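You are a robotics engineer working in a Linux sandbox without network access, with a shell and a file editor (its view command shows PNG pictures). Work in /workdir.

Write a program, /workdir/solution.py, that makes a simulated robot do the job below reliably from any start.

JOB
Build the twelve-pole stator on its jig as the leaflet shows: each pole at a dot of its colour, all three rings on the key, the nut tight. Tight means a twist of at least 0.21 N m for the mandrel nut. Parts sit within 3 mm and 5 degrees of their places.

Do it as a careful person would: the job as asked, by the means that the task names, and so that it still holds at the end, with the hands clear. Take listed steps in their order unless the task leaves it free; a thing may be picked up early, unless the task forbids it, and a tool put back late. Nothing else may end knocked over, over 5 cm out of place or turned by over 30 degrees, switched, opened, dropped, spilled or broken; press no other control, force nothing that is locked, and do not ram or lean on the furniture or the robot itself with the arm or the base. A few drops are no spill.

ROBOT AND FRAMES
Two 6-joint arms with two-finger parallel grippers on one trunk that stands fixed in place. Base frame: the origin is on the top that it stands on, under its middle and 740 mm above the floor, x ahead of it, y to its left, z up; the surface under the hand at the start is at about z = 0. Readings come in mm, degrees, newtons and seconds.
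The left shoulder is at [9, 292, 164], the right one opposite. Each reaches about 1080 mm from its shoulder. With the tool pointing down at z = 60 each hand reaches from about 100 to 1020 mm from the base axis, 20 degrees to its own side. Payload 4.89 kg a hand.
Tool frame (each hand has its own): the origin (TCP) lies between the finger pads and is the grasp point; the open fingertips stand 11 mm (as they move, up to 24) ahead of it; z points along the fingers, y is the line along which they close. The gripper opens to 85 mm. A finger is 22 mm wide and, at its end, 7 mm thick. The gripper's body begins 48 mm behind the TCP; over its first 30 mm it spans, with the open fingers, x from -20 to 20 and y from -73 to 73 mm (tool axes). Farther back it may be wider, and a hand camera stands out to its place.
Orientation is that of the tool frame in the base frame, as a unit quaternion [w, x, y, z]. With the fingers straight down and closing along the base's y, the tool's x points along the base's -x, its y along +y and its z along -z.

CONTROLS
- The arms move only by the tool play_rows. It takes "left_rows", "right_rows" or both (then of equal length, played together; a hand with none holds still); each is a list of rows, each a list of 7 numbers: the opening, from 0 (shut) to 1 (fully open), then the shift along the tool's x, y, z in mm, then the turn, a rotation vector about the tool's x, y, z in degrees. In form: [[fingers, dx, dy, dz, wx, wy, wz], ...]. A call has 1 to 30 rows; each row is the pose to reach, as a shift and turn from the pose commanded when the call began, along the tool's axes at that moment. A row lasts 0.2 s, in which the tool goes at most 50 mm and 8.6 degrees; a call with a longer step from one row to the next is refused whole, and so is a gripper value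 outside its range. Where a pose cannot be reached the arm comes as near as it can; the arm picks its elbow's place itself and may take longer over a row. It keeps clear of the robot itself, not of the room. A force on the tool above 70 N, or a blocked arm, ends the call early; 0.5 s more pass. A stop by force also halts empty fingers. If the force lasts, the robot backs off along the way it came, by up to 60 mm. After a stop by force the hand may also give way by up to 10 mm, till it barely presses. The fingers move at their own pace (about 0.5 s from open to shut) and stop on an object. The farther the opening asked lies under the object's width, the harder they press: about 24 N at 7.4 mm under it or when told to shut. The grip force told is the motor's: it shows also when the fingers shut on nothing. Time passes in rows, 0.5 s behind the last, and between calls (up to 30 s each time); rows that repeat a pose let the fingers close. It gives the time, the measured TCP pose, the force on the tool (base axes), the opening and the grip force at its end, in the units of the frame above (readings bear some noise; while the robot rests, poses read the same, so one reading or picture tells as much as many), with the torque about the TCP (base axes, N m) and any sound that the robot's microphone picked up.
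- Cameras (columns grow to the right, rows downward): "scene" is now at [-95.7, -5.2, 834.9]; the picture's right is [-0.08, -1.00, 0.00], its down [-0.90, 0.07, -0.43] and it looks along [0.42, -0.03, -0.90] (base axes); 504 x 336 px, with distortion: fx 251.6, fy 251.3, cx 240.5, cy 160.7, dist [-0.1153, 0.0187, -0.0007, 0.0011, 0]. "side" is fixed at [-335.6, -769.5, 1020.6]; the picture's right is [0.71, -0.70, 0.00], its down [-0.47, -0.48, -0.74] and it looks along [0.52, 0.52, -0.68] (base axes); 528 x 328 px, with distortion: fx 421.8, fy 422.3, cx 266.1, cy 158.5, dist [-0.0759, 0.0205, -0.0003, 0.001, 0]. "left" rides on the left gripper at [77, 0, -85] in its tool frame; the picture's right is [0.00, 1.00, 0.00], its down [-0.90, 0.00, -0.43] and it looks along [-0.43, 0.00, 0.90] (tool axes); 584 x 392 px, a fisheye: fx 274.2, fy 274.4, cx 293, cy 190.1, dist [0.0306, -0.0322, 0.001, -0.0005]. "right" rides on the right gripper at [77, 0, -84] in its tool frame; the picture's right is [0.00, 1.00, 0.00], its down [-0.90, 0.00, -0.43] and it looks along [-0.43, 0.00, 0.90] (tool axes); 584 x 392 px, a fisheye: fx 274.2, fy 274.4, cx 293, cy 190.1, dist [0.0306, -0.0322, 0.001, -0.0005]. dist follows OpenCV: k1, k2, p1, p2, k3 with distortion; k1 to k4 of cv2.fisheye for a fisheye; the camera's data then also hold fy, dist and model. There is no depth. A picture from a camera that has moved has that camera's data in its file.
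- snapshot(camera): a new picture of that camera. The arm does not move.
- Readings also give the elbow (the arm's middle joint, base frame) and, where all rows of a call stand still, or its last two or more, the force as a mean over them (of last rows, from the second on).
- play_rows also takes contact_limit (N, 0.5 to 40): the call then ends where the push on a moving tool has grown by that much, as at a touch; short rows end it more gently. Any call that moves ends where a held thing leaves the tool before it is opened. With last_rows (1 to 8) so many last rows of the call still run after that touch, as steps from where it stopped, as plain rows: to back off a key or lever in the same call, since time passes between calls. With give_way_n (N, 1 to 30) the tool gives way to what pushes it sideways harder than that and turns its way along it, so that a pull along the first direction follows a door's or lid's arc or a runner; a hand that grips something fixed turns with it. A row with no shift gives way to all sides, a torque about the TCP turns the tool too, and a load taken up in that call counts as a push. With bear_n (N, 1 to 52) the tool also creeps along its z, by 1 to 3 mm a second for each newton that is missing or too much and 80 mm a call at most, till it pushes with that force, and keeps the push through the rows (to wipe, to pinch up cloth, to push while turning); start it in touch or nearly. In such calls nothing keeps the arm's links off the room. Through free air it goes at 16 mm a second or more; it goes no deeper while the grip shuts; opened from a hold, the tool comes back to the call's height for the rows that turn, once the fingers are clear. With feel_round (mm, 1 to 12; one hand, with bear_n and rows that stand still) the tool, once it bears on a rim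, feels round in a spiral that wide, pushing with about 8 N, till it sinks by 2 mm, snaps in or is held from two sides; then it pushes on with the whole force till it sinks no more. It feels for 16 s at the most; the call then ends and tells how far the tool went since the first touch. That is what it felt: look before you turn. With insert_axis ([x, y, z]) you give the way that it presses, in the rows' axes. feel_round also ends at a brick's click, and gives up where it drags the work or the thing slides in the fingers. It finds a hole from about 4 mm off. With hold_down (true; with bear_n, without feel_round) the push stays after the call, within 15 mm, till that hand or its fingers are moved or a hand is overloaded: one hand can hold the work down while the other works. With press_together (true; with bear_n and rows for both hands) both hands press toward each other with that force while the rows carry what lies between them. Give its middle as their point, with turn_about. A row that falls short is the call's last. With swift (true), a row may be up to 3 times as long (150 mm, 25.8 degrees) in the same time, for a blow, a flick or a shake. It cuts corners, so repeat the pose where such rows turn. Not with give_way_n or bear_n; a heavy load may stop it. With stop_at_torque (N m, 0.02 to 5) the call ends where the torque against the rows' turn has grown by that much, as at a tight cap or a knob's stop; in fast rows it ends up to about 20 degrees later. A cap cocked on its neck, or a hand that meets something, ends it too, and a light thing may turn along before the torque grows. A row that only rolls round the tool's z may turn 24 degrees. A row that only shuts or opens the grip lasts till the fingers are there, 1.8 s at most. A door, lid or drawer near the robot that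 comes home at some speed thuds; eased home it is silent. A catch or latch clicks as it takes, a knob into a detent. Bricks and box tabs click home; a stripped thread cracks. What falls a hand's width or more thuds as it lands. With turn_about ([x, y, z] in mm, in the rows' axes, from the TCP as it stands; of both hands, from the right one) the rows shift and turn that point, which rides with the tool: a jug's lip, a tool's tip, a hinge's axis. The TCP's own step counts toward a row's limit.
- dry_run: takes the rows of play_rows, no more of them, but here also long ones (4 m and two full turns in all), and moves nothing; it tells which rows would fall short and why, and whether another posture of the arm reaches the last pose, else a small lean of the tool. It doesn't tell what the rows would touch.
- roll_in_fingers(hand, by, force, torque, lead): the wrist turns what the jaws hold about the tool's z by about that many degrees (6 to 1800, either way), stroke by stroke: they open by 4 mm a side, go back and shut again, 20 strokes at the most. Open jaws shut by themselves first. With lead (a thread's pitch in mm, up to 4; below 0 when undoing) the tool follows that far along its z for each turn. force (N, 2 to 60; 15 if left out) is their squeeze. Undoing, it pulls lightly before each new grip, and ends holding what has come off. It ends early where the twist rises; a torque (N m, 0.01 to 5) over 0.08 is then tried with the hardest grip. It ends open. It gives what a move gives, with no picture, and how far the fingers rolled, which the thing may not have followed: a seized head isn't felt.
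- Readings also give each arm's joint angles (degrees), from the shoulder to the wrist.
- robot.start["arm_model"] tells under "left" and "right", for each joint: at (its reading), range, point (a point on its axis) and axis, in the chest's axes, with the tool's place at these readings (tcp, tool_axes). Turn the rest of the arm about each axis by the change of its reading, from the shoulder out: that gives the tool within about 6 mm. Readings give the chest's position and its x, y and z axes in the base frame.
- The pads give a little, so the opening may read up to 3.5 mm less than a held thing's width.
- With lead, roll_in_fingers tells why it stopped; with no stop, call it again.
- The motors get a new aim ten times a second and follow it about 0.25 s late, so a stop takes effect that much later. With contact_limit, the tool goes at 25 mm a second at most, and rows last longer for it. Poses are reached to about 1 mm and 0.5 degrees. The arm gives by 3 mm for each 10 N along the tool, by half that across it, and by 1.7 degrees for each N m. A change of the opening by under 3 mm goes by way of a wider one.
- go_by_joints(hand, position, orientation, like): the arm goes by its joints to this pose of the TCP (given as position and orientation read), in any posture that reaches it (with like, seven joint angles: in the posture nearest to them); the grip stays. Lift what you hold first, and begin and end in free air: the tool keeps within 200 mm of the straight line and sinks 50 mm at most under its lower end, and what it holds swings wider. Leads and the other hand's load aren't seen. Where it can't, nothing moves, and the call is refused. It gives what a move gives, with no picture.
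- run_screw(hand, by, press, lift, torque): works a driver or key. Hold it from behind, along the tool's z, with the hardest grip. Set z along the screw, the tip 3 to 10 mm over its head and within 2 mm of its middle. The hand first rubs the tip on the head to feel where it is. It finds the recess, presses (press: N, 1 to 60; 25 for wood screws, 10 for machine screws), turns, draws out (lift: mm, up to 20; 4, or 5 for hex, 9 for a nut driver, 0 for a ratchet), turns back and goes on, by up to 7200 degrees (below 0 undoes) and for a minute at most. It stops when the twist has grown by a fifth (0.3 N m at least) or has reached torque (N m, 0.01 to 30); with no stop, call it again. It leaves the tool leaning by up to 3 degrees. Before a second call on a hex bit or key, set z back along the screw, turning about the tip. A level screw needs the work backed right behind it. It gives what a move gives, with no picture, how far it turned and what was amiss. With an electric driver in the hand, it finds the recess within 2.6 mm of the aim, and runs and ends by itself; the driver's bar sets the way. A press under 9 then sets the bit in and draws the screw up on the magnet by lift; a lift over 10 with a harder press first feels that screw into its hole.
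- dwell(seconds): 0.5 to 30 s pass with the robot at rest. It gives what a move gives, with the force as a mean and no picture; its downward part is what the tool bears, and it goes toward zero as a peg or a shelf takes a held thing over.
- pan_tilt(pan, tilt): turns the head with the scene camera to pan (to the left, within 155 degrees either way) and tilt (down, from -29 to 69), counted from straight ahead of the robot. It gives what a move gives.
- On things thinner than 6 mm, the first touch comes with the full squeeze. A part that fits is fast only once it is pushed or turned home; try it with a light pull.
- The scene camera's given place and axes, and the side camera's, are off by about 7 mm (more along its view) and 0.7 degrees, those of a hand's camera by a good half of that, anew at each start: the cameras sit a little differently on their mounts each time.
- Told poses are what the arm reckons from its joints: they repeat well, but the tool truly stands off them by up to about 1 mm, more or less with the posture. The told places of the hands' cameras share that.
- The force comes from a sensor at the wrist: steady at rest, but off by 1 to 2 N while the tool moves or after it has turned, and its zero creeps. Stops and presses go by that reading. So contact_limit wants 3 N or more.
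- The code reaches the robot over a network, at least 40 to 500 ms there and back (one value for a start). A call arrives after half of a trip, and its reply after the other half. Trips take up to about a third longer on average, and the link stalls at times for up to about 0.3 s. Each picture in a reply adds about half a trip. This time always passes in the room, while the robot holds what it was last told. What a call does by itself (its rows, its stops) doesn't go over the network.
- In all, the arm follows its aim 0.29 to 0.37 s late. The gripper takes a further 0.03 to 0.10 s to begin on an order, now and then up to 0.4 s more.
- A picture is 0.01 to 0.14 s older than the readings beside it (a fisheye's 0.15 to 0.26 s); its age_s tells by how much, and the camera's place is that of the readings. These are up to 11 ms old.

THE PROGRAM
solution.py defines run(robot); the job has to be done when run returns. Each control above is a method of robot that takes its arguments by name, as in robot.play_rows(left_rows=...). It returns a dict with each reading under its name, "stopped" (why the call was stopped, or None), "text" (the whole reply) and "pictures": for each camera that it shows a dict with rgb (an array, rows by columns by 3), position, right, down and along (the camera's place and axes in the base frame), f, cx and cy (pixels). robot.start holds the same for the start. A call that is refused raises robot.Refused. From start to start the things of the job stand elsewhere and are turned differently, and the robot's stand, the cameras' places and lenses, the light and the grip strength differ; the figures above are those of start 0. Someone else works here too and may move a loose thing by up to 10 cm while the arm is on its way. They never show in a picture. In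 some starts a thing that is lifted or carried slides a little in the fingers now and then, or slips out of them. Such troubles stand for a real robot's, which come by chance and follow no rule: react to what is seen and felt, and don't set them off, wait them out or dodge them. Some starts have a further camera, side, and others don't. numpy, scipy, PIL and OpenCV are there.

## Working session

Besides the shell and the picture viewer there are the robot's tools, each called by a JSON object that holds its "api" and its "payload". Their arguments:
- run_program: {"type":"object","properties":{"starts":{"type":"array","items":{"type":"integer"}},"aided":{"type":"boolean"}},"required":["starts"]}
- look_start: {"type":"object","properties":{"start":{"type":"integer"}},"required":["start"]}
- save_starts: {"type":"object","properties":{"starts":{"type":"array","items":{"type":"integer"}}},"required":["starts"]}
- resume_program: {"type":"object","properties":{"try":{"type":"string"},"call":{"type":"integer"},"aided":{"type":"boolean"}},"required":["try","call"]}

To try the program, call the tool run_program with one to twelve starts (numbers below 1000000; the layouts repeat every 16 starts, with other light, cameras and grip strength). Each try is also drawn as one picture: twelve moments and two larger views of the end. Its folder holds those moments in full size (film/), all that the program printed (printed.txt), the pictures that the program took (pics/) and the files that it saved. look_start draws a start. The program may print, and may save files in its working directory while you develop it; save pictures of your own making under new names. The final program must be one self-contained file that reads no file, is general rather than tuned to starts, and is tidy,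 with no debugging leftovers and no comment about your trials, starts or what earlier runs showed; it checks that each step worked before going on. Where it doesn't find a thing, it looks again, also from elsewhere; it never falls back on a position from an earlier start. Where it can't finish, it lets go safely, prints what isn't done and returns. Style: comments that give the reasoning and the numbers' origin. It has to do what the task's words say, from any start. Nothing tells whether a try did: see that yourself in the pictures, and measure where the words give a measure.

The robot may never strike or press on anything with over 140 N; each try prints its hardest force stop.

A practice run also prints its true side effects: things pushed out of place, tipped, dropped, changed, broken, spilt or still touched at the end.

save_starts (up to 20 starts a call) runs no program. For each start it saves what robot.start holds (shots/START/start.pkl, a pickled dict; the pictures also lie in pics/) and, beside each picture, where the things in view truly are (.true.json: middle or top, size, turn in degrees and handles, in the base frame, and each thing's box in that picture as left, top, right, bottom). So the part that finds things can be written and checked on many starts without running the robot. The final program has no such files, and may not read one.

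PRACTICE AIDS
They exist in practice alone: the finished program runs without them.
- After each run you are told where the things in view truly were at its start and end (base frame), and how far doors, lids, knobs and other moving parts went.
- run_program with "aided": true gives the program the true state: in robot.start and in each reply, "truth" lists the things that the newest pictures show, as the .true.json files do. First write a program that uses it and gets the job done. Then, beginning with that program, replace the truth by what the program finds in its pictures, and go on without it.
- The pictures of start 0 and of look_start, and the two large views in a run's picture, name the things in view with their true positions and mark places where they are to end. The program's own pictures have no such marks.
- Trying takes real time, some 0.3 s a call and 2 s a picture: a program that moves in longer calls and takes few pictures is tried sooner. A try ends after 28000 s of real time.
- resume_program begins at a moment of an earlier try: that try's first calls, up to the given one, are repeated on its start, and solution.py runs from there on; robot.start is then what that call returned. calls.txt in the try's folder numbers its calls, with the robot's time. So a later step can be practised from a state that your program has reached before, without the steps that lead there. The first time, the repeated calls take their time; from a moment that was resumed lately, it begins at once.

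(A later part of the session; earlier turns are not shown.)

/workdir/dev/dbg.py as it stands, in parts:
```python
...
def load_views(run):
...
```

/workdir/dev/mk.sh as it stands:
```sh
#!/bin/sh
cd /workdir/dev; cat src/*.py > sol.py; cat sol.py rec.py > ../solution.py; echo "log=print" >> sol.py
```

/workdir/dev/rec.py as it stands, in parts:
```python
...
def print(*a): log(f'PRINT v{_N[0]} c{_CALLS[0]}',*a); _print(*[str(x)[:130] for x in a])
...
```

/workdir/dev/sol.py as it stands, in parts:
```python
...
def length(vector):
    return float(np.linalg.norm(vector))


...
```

```bash
cd /workdir/dev/src; cat e_parts.py; cat ../rec.py ../torture.py
```

```text
# ---------------------------------------------------------------- finding the parts

PAINT = {"terminal ring": "green", **{colour: colour for colour in POLE_COLOURS}}


def edge_field(picture, faint):
    """Each pixel's edge direction as cosine and sine of twice its angle, so that it
    doesn't matter which side is darker. Faint edges and soft shadows count little."""
    sharp = cv2.GaussianBlur(picture, (0, 0), 0.7) - 0.8 * cv2.GaussianBlur(picture, (0, 0), 2.5)
    dx, dy = (cv2.Sobel(sharp, cv2.CV_32F, *order, scale=1 / 8) for order in ((1, 0), (0, 1)))
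    xx, yy, xy = (np.einsum("ijk,ijk->ij", *pair) for pair in ((dx, dx), (dy, dy), (dx, dy)))
    nearby = cv2.GaussianBlur(xx + yy, (0, 0), 2)
    return np.dstack([xx - yy, 2 * xy]) / (xx + yy + 0.5 * nearby + faint ** 2)[..., None]


class Traits:
    """What a view shows round a point, and what a model would show there: edges, paint and copper."""

    def __init__(self, view, point, span, pitch):
        self.pitch = max(pitch, length(point - view.camera[:3, 3]) / view.focal[0])
        size = int(span / self.pitch) * 2 + 3
        self.patch = Patch(view, point, 2 * size, self.pitch / 2)
        rgb = cv2.resize(self.patch.rgb, (size, size), interpolation=cv2.INTER_AREA)
        hidden = grow(~self.patch.inside | (self.patch.screen < self.patch.distance), 3)
        self.usable = (~hidden[::2, ::2]).astype(np.float32)
        self.colours = colour_maps(rgb)
        self.edges = edge_field(np.log(rgb.clip(0) + 15), 0.015)

    def spectrum(self, picture):
        return fft.rfft2(np.atleast_3d(picture).transpose(2, 0, 1), (fft.next_fast_len(len(self.usable), True),) * 2)

    def seen(self, name):
        paint = self.colours[PAINT[name]] if name in PAINT else 0 * self.usable
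        return np.dstack([self.edges, paint, self.colours["copper"]]) * self.usable[..., None]

    def expected(self, name, attitude):
        """The model with its middle in the middle of the patch."""
        shape = SHAPES[name]
        size = int(shape.radius / self.pitch) * 2 + 3
        in_camera = inverse(self.patch.camera) @ attitude
        in_camera[:3, 3] = [0, 0, self.patch.distance] - in_camera[:3, :3] @ shape.middle
        cap, plastic = np.append(False, shape.is_cap), shape.material == PLASTIC
        # Any shades will do that differ between caps, walls, materials and background.
        shades = np.column_stack([cap * (1 + 0.4 * np.sin(2.4 * shape.tone)), 0.4 * (shape.tone > 0) + plastic,
                                  plastic * (name in PAINT), shape.material == COPPER]).astype(np.float32)
        picture = cv2.resize(shades[shape.draw(in_camera, self.patch.focal, 2 * size)], (size, size),
                             interpolation=cv2.INTER_AREA)
        return np.dstack([edge_field(cv2.GaussianBlur(picture, (0, 0), 0.6), 0.03), picture[..., 2:]])

    def offsets(self, points):
        """Of points from the patch's middle, in pixels."""
        local = carry(inverse(self.patch.camera), points)
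        return (local[..., :2] / local[..., 2:] * self.patch.focal / 2).astype(np.float32)

    def match(self, spectrum, expected, offsets):
        """How much of the expected traits shows with the model's middle at each offset,
        and how much of them is in sight there. spectrum is that of the traits seen."""
        margin = len(expected) // 2
        in_sight = cv2.blur(self.usable, (margin, margin))[margin:-margin, margin:-margin] * (expected ** 2).sum()
        shown = fft.irfft2((spectrum * self.spectrum(expected).conj()).sum(0), (spectrum.shape[1],) * 2)
        return cv2.remap(np.dstack([shown[:len(in_sight), :len(in_sight)], in_sight]),
                         offsets + len(in_sight) // 2, None, cv2.INTER_LINEAR)


def best_views(views, point, count):
    """The views that see the surroundings of a point from nearest and most from above."""
    around = point + level_grid((-20, -20), (20, 20), 20, 0)

    def worth(view):
        sight = view.camera[:3, 3] - point
        return view.shows(around).mean() ** 2 * sight[2] / length(sight) ** 2

    worths = np.array([worth(view) for view in views])
    return [views[i] for i in np.argsort(-worths)[:count] if worths[i] > 0.45 * worths.max()]


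def resting_height(shape, attitude):
    """Of the part's middle over what it lies on."""
    return -((shape.corners - shape.middle) @ attitude[2, :3]).min()


def layers(centre, reach, pitch, heights):
    return np.vstack([level_grid(centre[:2] - reach, centre[:2] + reach, pitch, z) for z in heights])


def search(name, traits, middles, attitudes):
    """Tries the model in each attitude at each of the middles. Returns each attitude's best pose, best first."""
    prepared = [(trait, trait.spectrum(trait.seen(name)), trait.offsets(middles)) for trait in traits]
    found = []
    for attitude in attitudes:
        shown, in_sight = np.moveaxis(sum(trait.match(spectrum, trait.expected(name, attitude), offsets)
                                          for trait, spectrum, offsets in prepared), -1, 0)
        evidence = shown / np.sqrt(np.maximum(in_sight, 0.5 * in_sight.max() + 1))
        best = np.unravel_index(evidence.argmax(), evidence.shape)
        found.append((evidence[best], shift(*middles[best]) @ attitude @ shift(*-SHAPES[name].middle)))
    return [pose for _, pose in sorted(found, key=lambda entry: -entry[0])]


def attitude_of(pose):
    return shift(*-pose[:3, 3]) @ pose


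def standing(name):
    """The upright attitudes that look different, the keyway aside."""
    angles = {"hub": range(0, 30, 5), "star ring": range(0, 30, 5), "flange": [0], "nut": [0]}
    return [turn(z=angle) for angle in angles.get(name, range(0, 360, 10))]


def lying_anyhow(name):
    """Attitudes that leave no gap wider than 30 degrees for a pole, and 20 for a round part."""
    step = 30 if name in POLE_COLOURS else 20
    rolls = range(0, 360, 30) if name in POLE_COLOURS else range(0, 360, 60) if name == "terminal ring" else [0]
    return [turn(z=angle) @ turn(y=lean) @ turn(z=roll) for lean in range(0, 181, step) for roll in rolls
            for angle in np.arange(0, 360, 360 / max(1, round(360 / step * np.sin(np.radians(lean)))))]


def likeness(name, pose, views):
    """The shares of the model's edges and of its telling colour that the views show in their places."""
    shape, shown, in_sight = SHAPES[name], np.zeros(4), np.zeros(4)
    for view in views:
        traits = Traits(view, carry(pose, shape.middle), shape.radius, 0.7)
        expected = traits.expected(name, pose)
        shown += (expected * traits.seen(name)).sum((0, 1))
        in_sight += (expected ** 2 * traits.usable[..., None]).sum((0, 1))
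    edges, paint, copper = np.add.reduceat(shown, [0, 2, 3]) / (np.add.reduceat(in_sight, [0, 2, 3]) + 5)
    return edges, paint if name in PAINT else copper if name == "star ring" else 1.0


class Part:
    """A part as fitted to some views, from a first guess at its pose."""

    def __init__(self, name, guess, views, leeway=(20, 20, 3, 5, 5, 20), **options):
        self.name, self.shape = name, SHAPES[name]
        if name in ("flange", "nut"):  # their outlines don't tell their turn
            leeway = (*leeway[:5], 0.01)
        self.pose, self.score = fit(self.shape, guess, views, leeway, **options)
        self.edges, self.colour = likeness(name, self.pose, views)
        # True fits score above 0.9, and show half of their edges and of their colour.
        self.convincing = self.score > 0.6 and self.edges > 0.35 and self.colour > 0.35
        self.merit = self.score * self.edges * min(self.colour, 0.8) * (1 if tilt(self.pose) < 45 else 0.85)  # in doubt, it stands

    @property
    def middle(self):
        return carry(self.pose, self.shape.middle)

    def shows_in(self, view):
        """False if the view has the part's place in sight, but not the part."""
        return view.shows(carry(self.pose, self.shape.corners)[None]).mean() < 0.5 or min(likeness(self.name, self.pose, [view])) > 0.27

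    def refitted(self, views):
        """A closer fit. A part that is nearly upright stands flat."""
        if tilt(self.pose) > (7 if self.name == "nut" else 2.5):  # the small, round nut's tilt is hard to see
            return Part(self.name, self.pose, views, FREE, stages=(1.0,))
        flat = shift(*self.middle) @ turn(z=heading(self.pose)) @ shift(*-self.shape.middle)
        return Part(self.name, flat, views, (20, 20, 3, 0.05, 0.05, 20), stages=(1.0,))

    def blocks(self):
        """The part as obstacles."""
        if self.shape is POLE:
            return [block((-10.3, -11.3, 0), (10.3, 11.3, 41.4), self.pose), block((-16, -12, 7), (14, 12, 28), self.pose)]
        return drum(self.shape.corners[:, 0].max(), 0, max(self.shape.height, 18), self.pose)  # 18: the terminal posts


def fit_anyhow(name, middles, views, count=4):
    """The likeliest fits of a part in any attitude, with its middle near one of the given ones."""
    shape, centre = SHAPES[name], middles.mean((0, 1))
    span = np.linalg.norm(middles - centre, axis=-1).max() + shape.radius + 8
    parts = []
    for guess in search(name, [Traits(view, centre, span, 1.3) for view in views], middles, lying_anyhow(name))[:count]:
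        middle = carry(guess, shape.middle)
        traits = [Traits(view, middle, shape.radius + 16, 1.0) for view in views]
        for step in (12, 5):
            nearby = [attitude_of(guess) @ turn(*angles) for angles in itertools.product((0, -step, step), repeat=3)]
            guess = search(name, traits, layers(middle, 6, 1.0, middle[2] + np.arange(-6, 7, 3)), nearby)[0]
        parts.append(Part(name, guess, views, FREE))
    if shape is POLE:  # it looks much the same end for end, about the middle of its steel or of its bobbin
        best = max(parts, key=lambda part: part.merit).pose
        parts += [Part(name, best @ shift(z=2 * z) @ turn(x=180), views, FREE) for z in (17.5, 20.7)]
    return parts


def locate(name, point, reach, views, may_have_fallen=False):
    """The best fit of a part within some reach of a point."""
    shape = SHAPES[name]
    traits = [Traits(view, np.append(point[:2], shape.height / 2), 1.3 * reach + shape.radius + 8, 1.0) for view in views]
    heights = shape.height / 2 + np.array([0, 4])  # a tray is 4 mm thick
    guesses = search(name, traits, layers(point, reach, 1.0, heights), standing(name))
    others = [guess for guess in guesses if apart(guess, guesses[0])[1] > 40]
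    parts = [Part(name, guess, views) for guess in guesses[:1] + others[:1]]
    if may_have_fallen:
        parts += fit_anyhow(name, layers(point, reach + 8, 1.5, max(point[2], 18) + np.arange(-12, 9, 4)), views)
    return max(parts, key=lambda part: part.merit)


def find_keyway(part, views):
    """Turns a ring's pose so that its x axis points to the keyway: the stretch just outside
    the bore that doesn't look like the face beside it. Returns whether that is beyond doubt."""
    width, signs = 23, np.zeros(360)  # in degrees
    rings = np.stack([at_height(circle(radius, 360), part.shape.height - 0.3) for radius in (11.2, 11.7, 13.8, 14.3)])
    for view in views:
        centred, _ = fit(part.shape, part.pose, [view], (2, 2, 0.01, 0.01, 0.01, 0.01), stages=(1.0,))
        points = carry(centred, rings)
        shade = ndimage.gaussian_filter1d(np.log(view.sample(points)[0].clip(0) + 15), 2, axis=1, mode="wrap")
        odd = ndimage.uniform_filter1d(np.linalg.norm(shade[:2].mean(0) - shade[2:].mean(0), axis=1), width, mode="wrap")
        sides = np.array([np.roll(odd, width), np.roll(odd, -width)])
        clear = ndimage.minimum_filter1d(view.shows(points).all(0), 3 * width, mode="wrap")
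        signs += clear * (odd - (sides.max(0) + sides.mean(0)) / 2)
    angle = int(signs.argmax())
    # Teeth, tabs and posts tell the turn more finely, if only up to their own spacing.
    spacing = {"flange": 1, "terminal ring": 360}.get(part.name, 30)
    part.pose = part.pose @ turn(z=spacing * round(angle / spacing))
    return part.name == "terminal ring" or signs[angle] > 2.2 * max(np.roll(signs, -angle)[25:-25].max(), 0.08)


def spot(views, low, high):
    """Points in a rectangle of the bench where a part may be: (paint or None, point), the likeliest first."""
    tile, pitch, spots = 96.0, 1.6, []
    disc = (np.hypot(*np.mgrid[-8:9, -8:9]) < 8).astype(np.float32)  # about a pole's width
    for centre in level_grid(np.add(low, tile / 2), high, tile, 15).reshape(-1, 3):
        traits = [Traits(view, centre, 118, pitch) for view in best_views(views, centre, 3)]
        points = layers(centre, tile / 2 + 12, pitch, [2])
        # The flange's model answers to all three rings. The bars are half of what true parts reach.
        for name, bar in {"red": 0.12, "yellow": 0.12, "blue": 0.12, "flange": 0.3, "nut": 0.38, "hub": 0.17}.items():
            if name in POLE_COLOURS:
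                trials = [[(trait.colours[name] * trait.usable, disc) for trait in traits]]
            else:
                trials = [[(trait.seen(name), trait.expected(name, attitude)) for trait in traits]
                          for attitude in standing(name)[::2]]
            share, middles = np.zeros(points.shape[:2]), points + SHAPES[name].middle
            for trial in trials if traits else ():
                sums = sum(cv2.dilate(trait.match(trait.spectrum(seen), expected, trait.offsets(middles)), None)
                           for trait, (seen, expected) in zip(traits, trial))
                share = np.maximum(share, sums[..., 0] / np.maximum(sums[..., 1], 0.4 * sums[..., 1].max() + 1))
            share = cv2.GaussianBlur(share, (0, 0), 0.8)
            peaks = ((share > bar) & (share == ndimage.maximum_filter(share, 25)))[1:-1, 1:-1]
            spots += [(value / bar, PAINT.get(name), point)
                      for value, point in zip(share[1:-1, 1:-1][peaks], points[1:-1, 1:-1][peaks])]
    return [entry[1:] for entry in sorted(spots, key=lambda entry: -entry[0])]


def identify(paint, point, views):
    """The part at a spotted point, or None."""
    near = best_views(views, point, 5)
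    for hand in dict.fromkeys(view.hand for view in near):  # one arm's views at a time: the two differ by up to 2 mm
        own = [view for view in near if view.hand == hand][:3]
        if paint:
            fits = [locate(paint, point, 14, own)]
            fits += [] if fits[0].convincing else [locate(paint, point, 14, own[:2], may_have_fallen=True)]
        else:
            fits = [locate(name, point, 10, own) for name in SHAPES if name not in POLE_COLOURS]
        fits = [part for part in fits if part.convincing]
        if fits:
            # The steel parts' models fit the coloured rings nearly as well as their own do.
            return max(fits, key=lambda part: ("ring" in part.name, part.merit))
    return None


def find_parts(views, low, high, is_free):
    """The parts that the views show in a rectangle of the bench, where is_free(point) allows one."""
    parts, tried = [], []
    for paint, point in spot(views, low, high):
        known = [length((part.middle - point)[:2]) < part.shape.radius for part in parts]
        known += [other == paint and length(place - point) < 8 for other, place in tried]
        if is_free(point) and not any(known):
            tried.append((paint, point))
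            part = identify(paint, point, views)
            if part and all(length(part.middle - other.middle) > 15 for other in parts):
                parts.append(part)
    return parts


# Weights of red, green and blue that answer to a paint, but neither to grey nor to copper.
TINTS = {"red": (1, -2, 1), "yellow": (-1, 2, -1), "blue": (-1, 0, 1)}


def twisted(seat, angle):
    """A pole's pose when turned about its dovetail."""
    return seat @ shift(-13) @ turn(z=angle) @ shift(13)


def twist_of(name, seat, views):
    """A seated pole's twist, from above: the angle at which the painted edges of its
    bridge and its outer flange run best along the rows and columns of a grid."""
    grid = level_grid((-7, -10), (13.5, 10), 0.4, 39.5)

    def sharpness(angle, view):
        rgb = view.sample(carry(twisted(seat, angle), grid))[0]
        paint = ndimage.gaussian_filter((np.sqrt(rgb.clip(0)) @ TINTS[name]).clip(0), 0.8)
        bridge, flange = paint[:34, 10:-10].mean(0), paint[32:].mean(1)
        return (np.diff(bridge) ** 2).sum() + (np.diff(flange) ** 2).sum()

    return float(max(np.arange(-10, 10.1, 0.5), key=lambda angle: sum(sharpness(angle, view) for view in views)))


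def shows_in_seat(part, view):
    """Whether a view from above shows a part in its seat. A pole's empty seat shows the grey plate."""
    if part.shape is POLE:
        colours = colour_maps(view.sample(carry(part.pose, level_grid((-7, -6), (7, 6), 0.5, 36)))[0])
        log('  sight', (colours[part.name] + colours["copper"]).mean().round(2))
        return (colours[part.name] + colours["copper"]).mean() > 0.4
    found = Part(part.name, part.pose, [view], (3, 3, 0.3, 0.2, 0.2, 10))
    log('  sight', part.name[:4], difference(part.pose, found.pose)[[0,1,5]].round(1), np.array([found.score, found.edges, found.colour]))
    return found.convincing and all(np.less(apart(found.pose, part.pose), (3, 5)))



# ---- dev only
import pickle as _pk, time as _time
np.set_printoptions(precision=2,suppress=True,linewidth=170)
_T=[None]; _N=[0]; TAG=['']
def _save(v,robot_truth=None):
    d=dict(v.__dict__); d['rgb']=v.raw; del d['raw']; d['truth']=robot_truth
    _pk.dump(d,open(f'v{_N[0]:03d}_{TAG[0]}.pkl','wb')); _N[0]+=1
_vi=View.__init__
def _vi2(self,picture,*a,**k): _vi(self,picture,*a,**k); self.raw=np.asarray(picture['rgb'],np.uint8)
View.__init__=_vi2
_look=Arm.look
def _look2(self,*a):
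    v=_look(self,*a); v.hand=self.hand; v.n=_N[0]; _save(v,_T[0]); return v
Arm.look=_look2
_LOG=open('log.txt','w')
def log(*a): print(*a,file=_LOG,flush=True)

def _wrap(cls,name,after=None):
    f=getattr(cls,name)
    def g(self,*a,**k):
        old=TAG[0]; TAG[0]={'calibrate':'cal'}.get(name,name)
        try: r=f(self,*a,**k)
        finally: TAG[0]=old
        if after: after(self,r,*a)
        return r
    setattr(cls,name,g)
_CALLS=[0]
def _truth(arm,p):
    T=_T[0]
    if not T: return ''
    t=min(T,key=lambda t:length(t['centre']-p.middle)); return f"true {t['name']} {t['centre']} y{t['yaw']} t{t['tilt']}"
_wrap(Cell,'calibrate',lambda s,r,arm:(_pk.dump((arm.mount,arm.jig),open(f'mount_{arm.hand}.pkl','wb')),log(arm.hand,difference(NOMINAL_MOUNT,arm.mount),arm.jig[:3,3],round(heading(arm.jig),2))))
_wrap(Bench,'survey'); _wrap(Bench,'search_round'); _wrap(Job,'bring_over')
_wrap(Job,'check_by_sight'); _wrap(Job,'true_up')
_wrap(Bench,'take_stock',lambda s,r,*a:log('stock',len(s.parts),'; '.join(f'{p.name[:4]} {p.middle[0]:.0f},{p.middle[1]:.0f} t{tilt(p.pose):.0f} m{p.merit:.1f}' for p in s.parts)))
_wrap(Bench,'inspect',lambda s,r,arm,p:log(f'INSPECT v{_N[0]} c{_CALLS[0]} cpu{_time.process_time():.0f}',arm.hand,p.name,p.middle,round(heading(p.pose)),round(tilt(p.pose)),_truth(arm,p)))
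_wrap(Bench,'grasp',lambda s,r,arm,p,g,v:log(f'  grasp c{_CALLS[0]}',g.pose[:3,3],'slant',round(slant(g.pose)),round(slant(arm.pose)),g.width,g.opening,g.fit_to_build))
_wrap(Bench,'set_down',lambda s,r:log(f'  set down c{_CALLS[0]}',s.parts[0].middle))
_print=print
def log(*a): _print(*a,file=_LOG,flush=True)
def print(*a): log(f'PRINT v{_N[0]} c{_CALLS[0]}',*a); _print(*[str(x)[:130] for x in a])
class _Count:
    def __init__(s,r): s._r=r
    def __getattr__(s,n):
        f=getattr(s._r,n)
        if n in('start','Refused'): return f
        def g(*a,**k):
            _CALLS[0]+=1; r=f(*a,**k); t=r.get('text',''); _T[0]=r.get('truth') or _T[0]
            if 'heard' in t: log('   HEARD',_CALLS[0],t[t.index('heard'):][:60].split(chr(10))[0])
            return r
        return g
_run=run
def run(robot): _run(_Count(robot)); log('END cpu',round(_time.process_time()))

def trh(s,view):
    if not _T[0] or not s.held: return f'v{view.n}'
    arm,p,g=s.held; e=view.tool@inverse(g.pose); h={'terminal ring':18,'star ring':10,'flange':18}.get(p.name,p.shape.height)
    m=carry(e,[-1.18*(p.shape is POLE),0,h/2]); t=min(_T[0],key=lambda t:length(t['centre']-m))
    return f"TRUE v{view.n} {(view.tool[:3,:3].T@(t['centre']-m)).round(1)} yaw {round(wrap(t['yaw']+90*(p.shape is not POLE)-heading(e)))} t{t['tilt']}"

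def tr(seat):
    if not _T[0]: return ''
    m=carry(seat,[-1.18,0,20.7]); t=min(_T[0],key=lambda t:length(t['centre']-m))
    return f"T {(seat[:3,:3].T@(t['centre']-m)).round(1)} yaw {round(wrap(t['yaw']-heading(seat)))} t{t['tilt']}"
_wrap(Bench,'comb',lambda s,r,name,*a:log(f'comb v{_N[0]}',name,[(p.middle.round(),round(tilt(p.pose)),round(p.merit,2)) for p in s.parts if p.name==name],[(t['centre'],t['tilt']) for t in _T[0] or [] if name in t['name']]))

# ---- dev only: deliberate drops and a torque probe
_PLAN={}; _JOB=[None]
_ji=Job.__init__
def _ji2(self,robot):
    _ji(self,robot); _JOB[0]=self
    self.rng=rng=np.random.default_rng(int(abs(sum(robot.start['left_position']))*10)+SEED)
    for n in [rng.choice(['hub','flange','star ring','terminal ring']),rng.choice(['red','yellow']),'blue','nut']:
        _PLAN[(str(n),int(rng.integers(1,len(STEPS[n])+1)))]=rng.uniform(0,70)
    log('PLAN',_PLAN)
Job.__init__=_ji2
_fo=Arm.follow
def _fo2(self,poses,**o):
    j=_JOB[0]
    if TAG[0]=='bring_over' and j.bench.held and j.bench.held[0] is self:
        n=j.bench.held[1].name; k=(n,len(j.to_do[n]))
        if k in _PLAN and length((poses[-1]-j.cell.jig)[:2,3])<60:
            d=_PLAN.pop(k); i=next(i for i,p in enumerate(poses) if length((p-poses[-1])[:2,3])<=d)
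            self.asked_opening=0.; _fo(self,poses[:i+1]); self.asked_opening=self.opening+8; _fo(self,[self.aim]*3); self.asked_opening=0.; _fo(self,[self.aim]*3)
            raise Setback(f'DROPPED at {(self.aim-j.cell.jig)[:3,3].round()}')
    return _fo(self,poses,**o)
Arm.follow=_fo2
_wd=Job.withdraw
def _wd2(self):
    if not self.to_do['nut']:
        arm=min(self.cell.arms,key=lambda a:a.pose[2,3]); arm.asked_opening=42
        t=self.go_above(arm,arm.jig@shift(z=72.8+35.8)@DOWN,25); arm.move(t,pace=3); arm.set_opening(0,5); p0=arm.pose
        log('PROBE',arm.opening,arm.reply[arm.hand+'_moment'])
        for a in(1,2,3,4,6):
            arm.move(t@turn(z=a),rest=3); log('PROBE',a,difference(p0,arm.pose)[5].round(1),arm.reply[arm.hand+'_moment'])
            if abs(arm.reply[arm.hand+'_moment'][2])>.3: break
        arm.set_opening(42); arm.move(shift(z=25)@t,pace=5)
    _wd(self)
Job.withdraw=_wd2
```

```bash
cd /workdir; grep -h "PROBE\|roll" runs/018_start1[045]/log.txt | cut -c1-330; echo; grep -h "roll" runs/017_start*/log.txt | cut -c1-330
```

```text
  roll [274.7  19.9 114.5] fingers rolled: 900.0|strokes: 6
  roll [274.7  19.5 111.4] fingers rolled: 900.0|strokes: 7
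  roll [274.4  19.7 109.9] fingers rolled: 354.0|strokes: 5|stopped: the twist at the wrist rose to the torque asked for
PROBE 30.0 [-0.17, -0.04, -0.06]
PROBE 1 0.2 [0.1, 0.0, 0.08]
PROBE 2 1.4 [0.03, -0.04, 0.14]
PROBE 3 2.5 [-0.03, -0.03, 0.07]
PROBE 4 3.4 [-0.06, -0.06, 0.08]
PROBE 6 5.5 [0.08, -0.08, 0.04]
  roll [274.9 -29.7 114.2] fingers rolled: 900.0|strokes: 6
  roll [275.2 -29.8 111.8] fingers rolled: 900.0|strokes: 6
  roll [275.5 -29.7 110.6] fingers rolled: 381.0|strokes: 5|stopped: the twist at the wrist rose to the torque asked for
PROBE 29.2 [-0.08, -0.1, -0.09]
PROBE 1 0.5 [-0.15, -0.06, -0.05]
PROBE 2 1.5 [0.2, 0.01, 0.09]
PROBE 3 2.2 [0.01, -0.09, 0.16]
PROBE 4 3.3 [-0.01, -0.17, 0.2]
PROBE 6 4.9 [-0.03, -0.08, 0.39]
  roll [275.   19.8 113.7] fingers rolled: 900.0|strokes: 6
  roll [275.5  19.6 111. ] fingers rolled: 900.0|strokes: 7
  roll [274.7  19.7 109.7] fingers rolled: 356.0|strokes: 5|stopped: the twist at the wrist rose to the torque asked for
PROBE 29.6 [-0.03, 0.07, -0.03]
PROBE 1 0.5 [-0.13, -0.01, 0.35]

  roll [274.6 -30.4 113.9] fingers rolled: 900.0|strokes: 6
  roll [274.8 -30.4 110.9] fingers rolled: 900.0|strokes: 7
  roll [275.  -30.1 108.3] fingers rolled: 663.0|strokes: 9|stopped: the twist at the wrist rose to the torque asked for
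  roll [274.5 -30.4 113.5] fingers rolled: 900.0|strokes: 6
  roll [274.7 -30.6 111. ] fingers rolled: 900.0|strokes: 7
  roll [274.3 -30.4 109.5] fingers rolled: 361.0|strokes: 5|stopped: the twist at the wrist rose to the torque asked for
  roll [274.9 -30.1 114.1] fingers rolled: 900.0|strokes: 6
  roll [274.9 -30.4 112. ] fingers rolled: 900.0|strokes: 7
  roll [275.1 -30.3 111.2] fingers rolled: 368.0|strokes: 5|stopped: the twist at the wrist rose to the torque asked for
```

```bash
cd /workdir; grep -n "PRINT\|comb\|stock" runs/018_start5/log.txt | cut -c1-260; tail -12 runs/018_start5/log.txt | cut -c1-300
```

```text
4:stock 16 blue 275,-425 t1 m1.0; red 388,-215 t1 m0.8; yell 241,366 t1 m1.0; red 262,248 t2 m0.7; red 257,-244 t6 m0.6; red 338,65 t1 m0.8; yell 322,191 t1 m0.8; blue 306,-202 t1 m0.9; yell 246,-303 t1 m0.5; blue 155,113 t1 m0.7; blue 367,-332 t2 m0.4; flan 4
17:PRINT v26 c116 hub: it jams 49.6 mm above its seat
41:PRINT v40 c241 red: DROPPED at [-11.  38. 160.]
42:stock 14 yell 306,144 t0 m1.1; blue 155,112 t1 m1.0; star 370,-74 t2 m1.3; blue 275,-425 t1 m1.0; yell 241,366 t1 m1.0; red 262,248 t2 m0.7; red 257,-244 t6 m0.6; yell 322,191 t1 m0.8; blue 306,-202 t1 m0.9; yell 246,-303 t1 m0.5; blue 367,-332 t2 m0.4; fla
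43:comb v45 red [(array([264.,  13.,  40.]), 12, np.float64(0.83)), (array([262., 248.,  24.]), 2, np.float64(0.72)), (array([ 257., -244.,   24.]), 6, np.float64(0.64))] [([264.0, 11.0, 41.0], 13), ([257.0, -243.0, 25.0], 0), ([313.0, -20.0, 32.0], 7), ([261.
45:PRINT v45 c263 red: it stands 4.3 mm off its height
46:stock 14 yell 306,145 t1 m1.1; blue 155,113 t1 m0.9; star 370,-75 t1 m1.4; blue 275,-425 t1 m1.0; yell 241,366 t1 m1.0; red 262,248 t2 m0.7; red 257,-244 t6 m0.6; yell 322,191 t1 m0.8; blue 306,-202 t1 m0.9; yell 246,-303 t1 m0.5; blue 367,-332 t2 m0.4; fla
47:comb v50 red [(array([264.,  12.,  40.]), 9, np.float64(0.83)), (array([262., 248.,  24.]), 2, np.float64(0.72)), (array([ 257., -244.,   24.]), 6, np.float64(0.64))] [([264.0, 10.0, 42.0], 10), ([257.0, -243.0, 25.0], 0), ([313.0, -20.0, 32.0], 5), ([261.0
49:PRINT v50 c284 red: it stands 4.2 mm off its height
50:stock 14 yell 306,145 t0 m1.0; blue 155,113 t1 m1.0; star 370,-74 t1 m1.3; blue 275,-425 t1 m1.0; yell 241,366 t1 m1.0; red 262,248 t2 m0.7; red 257,-244 t6 m0.6; yell 322,191 t1 m0.8; blue 306,-202 t1 m0.9; yell 246,-303 t1 m0.5; blue 367,-332 t2 m0.4; fla
51:comb v55 red [(array([264.,  12.,  41.]), 8, np.float64(0.77)), (array([262., 248.,  24.]), 2, np.float64(0.72)), (array([ 257., -244.,   24.]), 6, np.float64(0.64))] [([264.0, 10.0, 42.0], 9), ([257.0, -243.0, 25.0], 0), ([313.0, -20.0, 32.0], 4), ([261.0,
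53:PRINT v55 c305 red: it stands 4.1 mm off its height
54:stock 14 yell 306,145 t1 m1.1; blue 154,113 t1 m1.0; star 371,-74 t1 m1.3; blue 275,-425 t1 m1.0; yell 241,366 t1 m1.0; red 262,248 t2 m0.7; red 257,-244 t6 m0.6; yell 322,191 t1 m0.8; blue 306,-202 t1 m0.9; yell 246,-303 t1 m0.5; blue 367,-332 t2 m0.4; fla
55:comb v60 red [(array([264.,  12.,  41.]), 7, np.float64(0.75)), (array([262., 248.,  24.]), 2, np.float64(0.72)), (array([ 257., -244.,   24.]), 6, np.float64(0.64))] [([265.0, 10.0, 41.0], 9), ([257.0, -243.0, 25.0], 0), ([313.0, -20.0, 31.0], 0), ([261.0,
298:PRINT v187 c1333 blue: DROPPED at [ 10.  38. 160.]
299:stock 9 blue 302,62 t102 m0.7; red 421,-62 t90 m0.8; star 370,-74 t2 m1.3; blue 275,-425 t1 m1.0; blue 306,-202 t1 m0.9; blue 367,-332 t2 m0.4; flan 411,260 t1 m1.1; nut 413,-415 t4 m1.3; term 457,-299 t1 m1.4
341:PRINT v212 c1557 blue: it is not where it was
342:stock 8 red 423,-60 t90 m0.8; blue 367,-333 t1 m0.5; star 370,-74 t2 m1.3; term 458,-300 t1 m1.4; blue 301,-276 t3 m0.5; blue 302,62 t102 m0.7; flan 411,260 t1 m1.1; nut 413,-415 t4 m1.3
348:PRINT v220 c1617 blue: stopped in row 13 (right hand): the held thing left the tool
349:stock 7 red 421,-62 t91 m0.8; star 370,-74 t2 m1.3; blue 367,-333 t1 m0.5; term 458,-300 t1 m1.4; blue 301,-276 t3 m0.5; flan 411,260 t1 m1.1; nut 413,-415 t4 m1.3
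350:comb v225 blue [(array([286.,  13.,  44.]), 17, np.float64(0.47)), (array([ 367., -333.,   18.]), 1, np.float64(0.47)), (array([ 301., -276.,   26.]), 3, np.float64(0.46))] [([286.0, 12.0, 45.0], 15), ([367.0, -330.0, 21.0], 0), ([237.0, -20.0, 33.0], 7), 
354:PRINT v229 c1656 blue: it has slid in the fingers
443:PRINT v275 c2015 blue: it has slid in the fingers
532:PRINT v320 c2383 star ring: stopped in row 12 (right hand): the held thing left the tool
533:stock 3 red 421,-63 t91 m0.9; term 458,-300 t1 m1.4; nut 413,-415 t4 m1.3
534:comb v325 star ring [] [([452.0, -243.0, 5.0], 180)]
535:comb v325 star ring [] [([452.0, -243.0, 5.0], 180)]
536:stock 4 red 424,-58 t22 m0.3; nut 413,-415 t2 m1.0; term 460,-302 t1 m1.3; flan 453,-244 t8 m0.3
537:stock 4 red 421,-70 t7 m0.2; nut 413,-415 t3 m1.3; term 459,-302 t1 m1.2; flan 453,-244 t4 m0.3
538:PRINT v345 c2486 Stopped: the star ring part is nowhere in sight.
539:PRINT v345 c2490 Not built in: 1 x star ring, 1 x terminal ring, 1 x nut
  turned 3.2 [-2.01 -4.24 -0.39] T [ -2.9 -14.4  -0. ] yaw -15 t0
INSPECT v319 c2368 cpu387 right star ring [369.67 -74.1    5.09] 80 0 true star ring [370.0, -75.0, 5.0] y-10.0 t0
  grasp c2378 [ 0.    0.25 23.03] slant 0 0 54.0 65.0 True
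PRINT v320 c2383 star ring: stopped in row 12 (right hand): the held thing left the tool
stock 3 red 421,-63 t91 m0.9; term 458,-300 t1 m1.4; nut 413,-415 t4 m1.3
comb v325 star ring [] [([452.0, -243.0, 5.0], 180)]
comb v325 star ring [] [([452.0, -243.0, 5.0], 180)]
stock 4 red 424,-58 t22 m0.3; nut 413,-415 t2 m1.0; term 460,-302 t1 m1.3; flan 453,-244 t8 m0.3
stock 4 red 421,-70 t7 m0.2; nut 413,-415 t3 m1.3; term 459,-302 t1 m1.2; flan 453,-244 t4 m0.3
PRINT v345 c2486 Stopped: the star ring part is nowhere in sight.
PRINT v345 c2490 Not built in: 1 x star ring, 1 x terminal ring, 1 x nut
END cpu 446
```

```bash
cd /workdir; ls runs/018_start5 | grep -v pkl; sed -n 5,40p runs/018_start5/log.txt | cut -c1-220
```

```text
calls.txt
film
film.png
log.txt
pics
printed.txt
solution.py
INSPECT v24 c90 cpu43 left hub [448.87 155.49   9.49] 85 0 true slotted hub [449.0, 155.0, 10.0] y-5.0 t0
  grasp c100 [-0.02  0.01 24.89] slant 0 0 58.0 69.0 True
  held 0.2 [-0.2 -0.  -0. ] 0.2 [1.45 0.58] TRUE v25 [ 0.1  0.1 -0.4] yaw 0 t0
  dots 8 [0.19 0.16]
  lower False 75.0 [ 0.03  0.31  0.11 -0.08  0.14 -0.19] [-0.02  0.15 -3.11] 58.0
  lower True 66.0 [ 0.33  0.21  2.91 -0.08  0.14 -0.19] [ 0.4 -0.4 -3.4] 58.0
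  lower False 75.0 [ 0.45  0.15  0.11 -0.07  0.14 -0.1 ] [-0.34  0.12 -3.05] 58.0
  lower True 66.0 [ 0.63 -0.07  2.11 -0.07  0.14 -0.1 ] [-0.82  1.31  2.65] 58.0
  lower False 75.0 [ 0.92  0.12  0.61 -0.09  0.14 -0.01] [ 0.53 -0.56 -2.97] 58.0
  lower True 66.0 [ 0.59  0.28  1.91 -0.09  0.14 -0.01] [ 0.   0.2 -2.6] 58.0
  lower True 23.0 [ 0.51  0.17 44.79 -0.09  0.14 -0.01] [ 0.7 -0.1 -3.2] 58.0
  lower True 16.0 [ 0.54  0.26 51.59 -0.11  0.02 -0.01] [ 0.3 -0.2 -2.6] 58.0
PRINT v26 c116 hub: it jams 49.6 mm above its seat
  set down c125 [139.66 -39.96   9.51]
INSPECT v28 c133 cpu47 left hub [140.28 -39.85   9.76] -127 0 true slotted hub [140.0, -40.0, 10.0] y143.0 t0
  grasp c143 [ 0.15 -0.25 24.71] slant 0 0 58.0 69.0 True
  held 0.2 [ 0.2 -0.2 -0.1] 0.2 [1.35 0.6 ] TRUE v29 [-0.3 -0.3 -0.1] yaw 0 t0
  dots 8 [-0.05  0.01]
  lower False 75.0 [-0.16  0.27  0.29  0.06  0.1  -0.18] [ 0.19 -0.31 -3.03] 58.0
  lower False 66.0 [-0.26  0.37 -0.21  0.06  0.1  -0.18] [ 0.16  0.01 -3.4 ] 58.0
  lower False 23.0 [-0.36  0.27 -0.03  0.06  0.1  -0.18] [-0.16 -0.15 -2.84] 58.0
  lower True 16.0 [-0.26  0.07  1.87  0.06  0.1  -0.18] [-0.57  0.83  1.69] 58.0
  press 0.3 [-1.36  1.8   7.72]
  sight hub [-0.1  0.3  0. ] [1.94 0.66 1.  ]
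INSPECT v33 c179 cpu54 left red [337.74  63.55  20.08] 20 0 true red pole [337.0, 63.0, 21.0] y20.0 t0
  grasp c191 [-0.   -0.34 56.9 ] slant 0 0 20.8 31.6 True
  held 0.2 [-1.9 -0.1  2.9] 0.6 [1.44 0.54] TRUE v34 [-0.3 -0.2 -1.4] yaw 0 t0
  dots 9 [0.24 0.05]
  lower False 42.3 [ 0.37 -0.74 -0.02 -0.   -0.    0.03] [-0.18 -0.09 -0.79] 20.8
  lower False 24.3 [-0.08 -0.1  -0.32 -0.   -0.    0.03] [-0.44  0.34 -0.23] 20.8
  lower False 12.8 [ 0.47  0.26 -0.02 -0.   -0.    0.03] [ 0.47  0.09 -0.85] 20.8
  press 0.4 [-1.18  1.43  7.97]
  sight 1.0
  twists 36 [0.0] 
INSPECT v39 c224 cpu61 right red [ 387.51 -215.2    20.61] 61 0 true red pole [387.0, -217.0, 21.0] y61.0 t0
  grasp c236 [ 0.    0.56 56.79] slant 0 0 20.8 31.6 True
```

```bash
cd /workdir; sed -n 56,100p runs/018_start5/log.txt | cut -c1-200; cat dev/s2.py; cat dev/s1.py; cat dev/sh.py
```

```text
INSPECT v62 c328 cpu148 right red [264.26  11.1   41.17] 104 10 true red pole [265.0, 10.0, 41.0] y105.0 t9
  grasp c342 [ 0.    0.15 57.46] slant 0 10 20.8 26.6 True
  held 0.3 [-1.8  0.2  2.8] 0.7 [1.62 0.61] TRUE v63 [-0.1  0.5 -0.8] yaw 0 t0
  dots 6 [-0.03 -0.06]
  lower False 42.5 [-0.69 -0.27 -0.27 -0.08  0.24  0.05] [-0.02 -0.01 -0.79] 20.8
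  lower True 24.5 [-0.93  0.11  2.03  0.04  0.34  0.05] [-0.55 -1.05  4.46] 20.8
  lower False 42.5 [-0.42 -0.09  0.93 -0.08  0.24  0.05] [-0.32 -0.07 -0.35] 20.8
  lower True 24.5 [-0.64 -0.08  1.93 -0.17  0.48  0.05] [ 2.09 -1.2   4.14] 20.8
  lower False 13.0 [-0.76 -0.59  0.93 -0.3   0.39  0.05] [-0.1 -0.2 -0.3] 20.8
  press 0.4 [-1.93 -1.59  8.  ]
  sight 1.0
  twists 65 [7.0, 0.0] [' 75 t0', ' 0 t0']
  twists 66 [9.5, 0.0] [' 75 t0', ' 0 t0']
  pinch 0.0 [0.14 0.68 0.09] T [-38.7  -0.6  -3.2] yaw 75 t0
  turned 0.0 [ 0.45  0.81 -0.59] T [-38.7  -0.6  -3.2] yaw 75 t0
  twists 67 [-9.5, 0.0] [' 75 t0', ' 0 t0']
  twists 68 [10.0, 0.0] [' 75 t0', ' 0 t0']
  pinch 0.0 [ 0.38 -0.02  0.22] T [-38.7  -0.6  -3.2] yaw 75 t0
  turned 0.0 [ 0.47  0.4  -0.58] T [-38.7  -0.6  -3.2] yaw 75 t0
  twists 69 [7.0, -0.5] [' 75 t0', ' 0 t0']
  twists 70 [-10.0, 0.0] [' 75 t0', ' 0 t0']
  pinch 0.0 [-0.07  0.35 -0.02] T [-38.7  -0.6  -3.2] yaw 75 t0
  turned 0.0 [-0.07 -0.2   0.66] T [-38.7  -0.6  -3.2] yaw 75 t0
  twists 71 [-10.0, 1.0] [' 75 t0', ' 0 t0']
  twists 72 [-10.0, 0.5] [' 75 t0', ' 0 t0']
  pinch 0.0 [ 0.09  0.61 -0.09] T [-38.7  -0.6  -3.2] yaw 75 t0
  turned 0.0 [-0.06 -0.48  0.1 ] T [-38.7  -0.6  -3.2] yaw 75 t0
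  twists 73 [-10.0, 1.0] [' 75 t0', ' 0 t0']
  twists 74 [-10.0, 0.5] [' 75 t0', ' 0 t0']
  pinch 0.0 [-0.1  -0.32  0.09] T [-38.7  -0.6  -3.2] yaw 75 t0
  turned 0.0 [-0.29 -0.5   0.28] T [-38.7  -0.6  -3.2] yaw 75 t0
  twists 75 [10.0, 1.0] [' 75 t0', ' 0 t0']
  twists 76 [10.0, 0.5] [' 75 t0', ' 0 t0']
  pinch 0.0 [-0.07 -0.18  0.02] T [-38.7  -0.6  -3.2] yaw 75 t0
  turned 0.0 [ 0.25  0.6  -0.77] T [-38.7  -0.6  -3.2] yaw 75 t0
  twists 77 [-10.0, 1.0] [' 75 t0', ' 0 t0']
  twists 78 [10.0, 0.5] [' 75 t0', ' 0 t0']
  pinch 0.0 [-0.69 -0.39  0.16] T [-38.7  -0.6  -3.2] yaw 75 t0
  turned 0.0 [-0.06  0.23 -0.53] T [-38.7  -0.6  -3.2] yaw 75 t0
  twists 79 [10.0, 0.0] [' 75 t0', ' 0 t0']
  twists 80 [10.0, 1.0] [' 75 t0', ' 0 t0']
  pinch 0.0 [-0.05 -0.15 -0.48] T [-38.7  -0.6  -3.2] yaw 75 t0
  turned 0.0 [ 0.24  0.11 -1.11] T [-38.7  -0.6  -3.2] yaw 75 t0
INSPECT v83 c494 cpu159 right red [262.19 247.47  24.82] 13 0 true red pole [261.0, 247.0, 25.0] y13.0 t0
  grasp c504 [-0.   -0.16 57.5 ] slant 0 0 20.8 31.6 True
from dbg import *
for run in sys.argv[1:]:
    print(run); last=None
    for v in load_views(run):
        if not v.truth: continue
        J=shift(*np.round(v.jig[:2,3]/5)*5)@turn(z=180); row=[]
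        for s in POLE_SEATS:
            m=carry(J@s,[-1.18,0,20.7]); t=min(v.truth,key=lambda t:length(t['centre']-m))
            row.append('    .' if length(t['centre']-m)>5 else f"{wrap(t['yaw']-heading(J@s)):3.0f}"+(f"/{t['tilt']}" if t['tilt'] else '  '))
        h=[t['yaw']-90 for t in v.truth if 'hub' in t['name']]
        s=''.join(row)+f' hub {h}'
        if s!=last and s.count('.')<13 and (v.tag in('check_by_sight','bring_over','true_up') or run<'016'): print(f'{v.n:3d} {v.tag[:5]}',s)
        last=s
from dbg import *
run=sys.argv[1]; vs={v.n:v for v in load_views(run)}
o=[]
for n in map(int,sys.argv[2:]):
    v=vs[n]; c=v.jig[:3,3]
    g=level_grid(c[:2]-65,c[:2]+65,130/699,51.7)[::-1,::-1]
    im=v.sample(g)[0]; im=(255*(np.clip(im,0,255)/255)**.7).astype(np.uint8); cv2.putText(im,str(n),(3,14),0,.5,(255,255,255),2); o.append(im)
tile(o,cols=2)
from dbg import *
V={v.n:v for v in load_views(sys.argv[1])}
o=[]
for n in sys.argv[2:]:
    v=V[int(n)]; im=(255*(v.raw/255.)**.7).astype(np.uint8).copy(); cv2.putText(im,f'{n} {v.tag}',(3,14),0,.5,(255,255,0),1); o.append(im)
tile(o,'a',2 if len(o)<5 else 3)
```

```bash
cd /workdir/dev; export OMP_NUM_THREADS=1; sh mk.sh; cat dbg.py; cat > q1.py <<'E'
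from dbg import *
run=sys.argv[1]; nm=sys.argv[2]
for v in load_views(run):
    if int(sys.argv[3])<=v.n<=int(sys.argv[4]) and v.truth: print(v.n,v.tag,v.hand,[(t['centre'],t['yaw'],t['tilt']) for t in v.truth if nm in t['name'] and length(np.array(t['centre'][:2])-v.jig[:2,3])<200])
E
python3 q1.py 018_start5 red 35 66; python3 sh.py 018_start5 61 62 63 64
```

```text
from sol import *
import pickle,glob,time,sys,os
np.set_printoptions(precision=2,suppress=True,linewidth=170)
def overlay(shape,pose,view,px=400,text='',r=1.15):
    m=carry(pose,shape.middle); p=Patch(view,m,px,2*r*shape.radius/px)
    f=shape.tone[shape.draw(inverse(p.camera)@pose,p.focal,px)]
    e=(f!=np.roll(f,1,0))|(f!=np.roll(f,1,1))
    im=(255*(np.clip(p.rgb,0,255)/255)**.7); im[e]=im[e]*.4+np.array([0,255,255])*.6
    g=np.isfinite(p.screen); im[(g!=np.roll(g,1,0))|(g!=np.roll(g,1,1))]=(255,0,255)
    im=im.astype(np.uint8); cv2.putText(im,text,(3,14),0,.45,(255,255,255),3); cv2.putText(im,text,(3,14),0,.45,(160,0,0),1); return im
def tile(o,out='a',cols=4):
    o=list(o)
    while len(o)%cols: o.append(o[0]*0)
    cv2.imwrite(f'/workdir/pics/{out}.png',np.vstack([np.hstack(o[i:i+cols]) for i in range(0,len(o),cols)])[...,::-1])
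def load_views(run):
    folder=sorted(glob.glob(f'/workdir/runs/{run}*'))[0]; out=[]
    for f in sorted(glob.glob(folder+'/v*.pkl')):
        d=pickle.load(open(f,'rb')); v=View.__new__(View); v.__dict__.update(d); v.raw=d['rgb']; v.rgb=balanced(d['rgb'].astype(np.float32))
        v.tag=os.path.basename(f)[5:-4]; v.n=int(os.path.basename(f)[1:4])
        m=f'{folder}/mount_{v.hand}.pkl'
        if os.path.exists(m):
            mount,v.jig=pickle.load(open(m,'rb'))
            if v.tag=='cal': v.camera=v.tool@mount
        if 'screens' not in d:
            if not out: st=pickle.load(open(f'/workdir/shots/{int(folder.split("start")[1])}/start.pkl','rb')); leaf=leaflet_block(find_leaflet(Cell.fixed_view(st['pictures']['scene'])))
            v.screens=[block(*b,v.tool) for b in gripper_boxes(v.opening)[:-1]]+MAST+[rod((60,y,0),(60,y,170),62) for y in (420,-420)]+[leaf]
        out.append(v)
    return out
def true_pose(t):
    name={'mandrel nut':'nut','slotted hub':'hub','locking flange':'flange'}.get(t['name'],t['name'].replace(' pole',''))
    s=SHAPES[name]; h={'terminal ring':18,'star ring':10,'flange':18}.get(name,s.height)
    P=shift(*t['centre'])@turn(z=t['yaw']+(0 if s is POLE else 90))@shift(1.18 if s is POLE else 0,0,-h/2)
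    return name,P
35 check_by_sight left [([313.0, -20.0, 31.0], 15.0, 0)]
36 true_up left [([313.0, -20.0, 31.0], 15.0, 0)]
37 inspect right [([313.0, -20.0, 31.0], 15.0, 0)]
38 inspect right [([313.0, -20.0, 31.0], 15.0, 0)]
39 grasp right [([313.0, -20.0, 31.0], 15.0, 0)]
40 search_round right [([264.0, 11.0, 41.0], 105.0, 13), ([313.0, -20.0, 32.0], 15.0, 7)]
41 search_round right [([264.0, 11.0, 41.0], 105.0, 13), ([313.0, -20.0, 32.0], 15.0, 7)]
42 search_round right [([264.0, 11.0, 41.0], 105.0, 13), ([313.0, -20.0, 32.0], 15.0, 7)]
43 search_round right [([264.0, 11.0, 41.0], 105.0, 13), ([313.0, -20.0, 32.0], 15.0, 7)]
44 search_round right [([264.0, 11.0, 41.0], 105.0, 13), ([313.0, -20.0, 32.0], 15.0, 7)]
45 search_round right [([264.0, 10.0, 42.0], 105.0, 10), ([313.0, -20.0, 32.0], 15.0, 5)]
46 search_round right [([264.0, 10.0, 42.0], 105.0, 10), ([313.0, -20.0, 32.0], 15.0, 5)]
47 search_round right [([264.0, 10.0, 42.0], 105.0, 10), ([313.0, -20.0, 32.0], 15.0, 5)]
48 search_round right [([264.0, 10.0, 42.0], 105.0, 10), ([313.0, -20.0, 32.0], 15.0, 5)]
49 search_round right [([264.0, 10.0, 42.0], 105.0, 10), ([313.0, -20.0, 32.0], 15.0, 5)]
50 search_round right [([264.0, 10.0, 42.0], 105.0, 9), ([313.0, -20.0, 32.0], 15.0, 4)]
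51 search_round right [([264.0, 10.0, 42.0], 105.0, 9), ([313.0, -20.0, 32.0], 15.0, 4)]
52 search_round right [([264.0, 10.0, 42.0], 105.0, 9), ([313.0, -20.0, 32.0], 15.0, 4)]
53 search_round right [([264.0, 10.0, 42.0], 105.0, 9), ([313.0, -20.0, 32.0], 15.0, 4)]
54 search_round right [([264.0, 10.0, 42.0], 105.0, 9), ([313.0, -20.0, 32.0], 15.0, 4)]
55 search_round right [([265.0, 10.0, 41.0], 105.0, 9), ([313.0, -20.0, 31.0], 14.0, 0)]
56 search_round right [([265.0, 10.0, 41.0], 105.0, 9), ([313.0, -20.0, 31.0], 14.0, 0)]
57 search_round right [([265.0, 10.0, 41.0], 105.0, 9), ([313.0, -20.0, 31.0], 14.0, 0)]
58 search_round right [([265.0, 10.0, 41.0], 105.0, 9), ([313.0, -20.0, 31.0], 14.0, 0)]
59 search_round right [([265.0, 10.0, 41.0], 105.0, 9), ([313.0, -20.0, 31.0], 14.0, 0)]
60 inspect right [([265.0, 10.0, 41.0], 105.0, 9), ([313.0, -20.0, 31.0], 14.0, 0)]
61 inspect right [([265.0, 10.0, 41.0], 105.0, 9), ([313.0, -20.0, 31.0], 14.0, 0)]
62 grasp right [([265.0, 10.0, 41.0], 105.0, 9), ([313.0, -20.0, 31.0], 14.0, 0)]
63 bring_over right [([265.0, 7.0, 88.0], 105.0, 0), ([313.0, -20.0, 31.0], 13.0, 0)]
64 check_by_sight right [([265.0, 8.0, 31.0], 105.0, 0), ([421.0, -62.0, 9.0], 174.0, 90)]
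65 true_up right [([265.0, 8.0, 31.0], 105.0, 0), ([421.0, -62.0, 9.0], 174.0, 90)]
66 true_up right [([265.0, 8.0, 31.0], 105.0, 0), ([421.0, -62.0, 9.0], 174.0, 90)]
```

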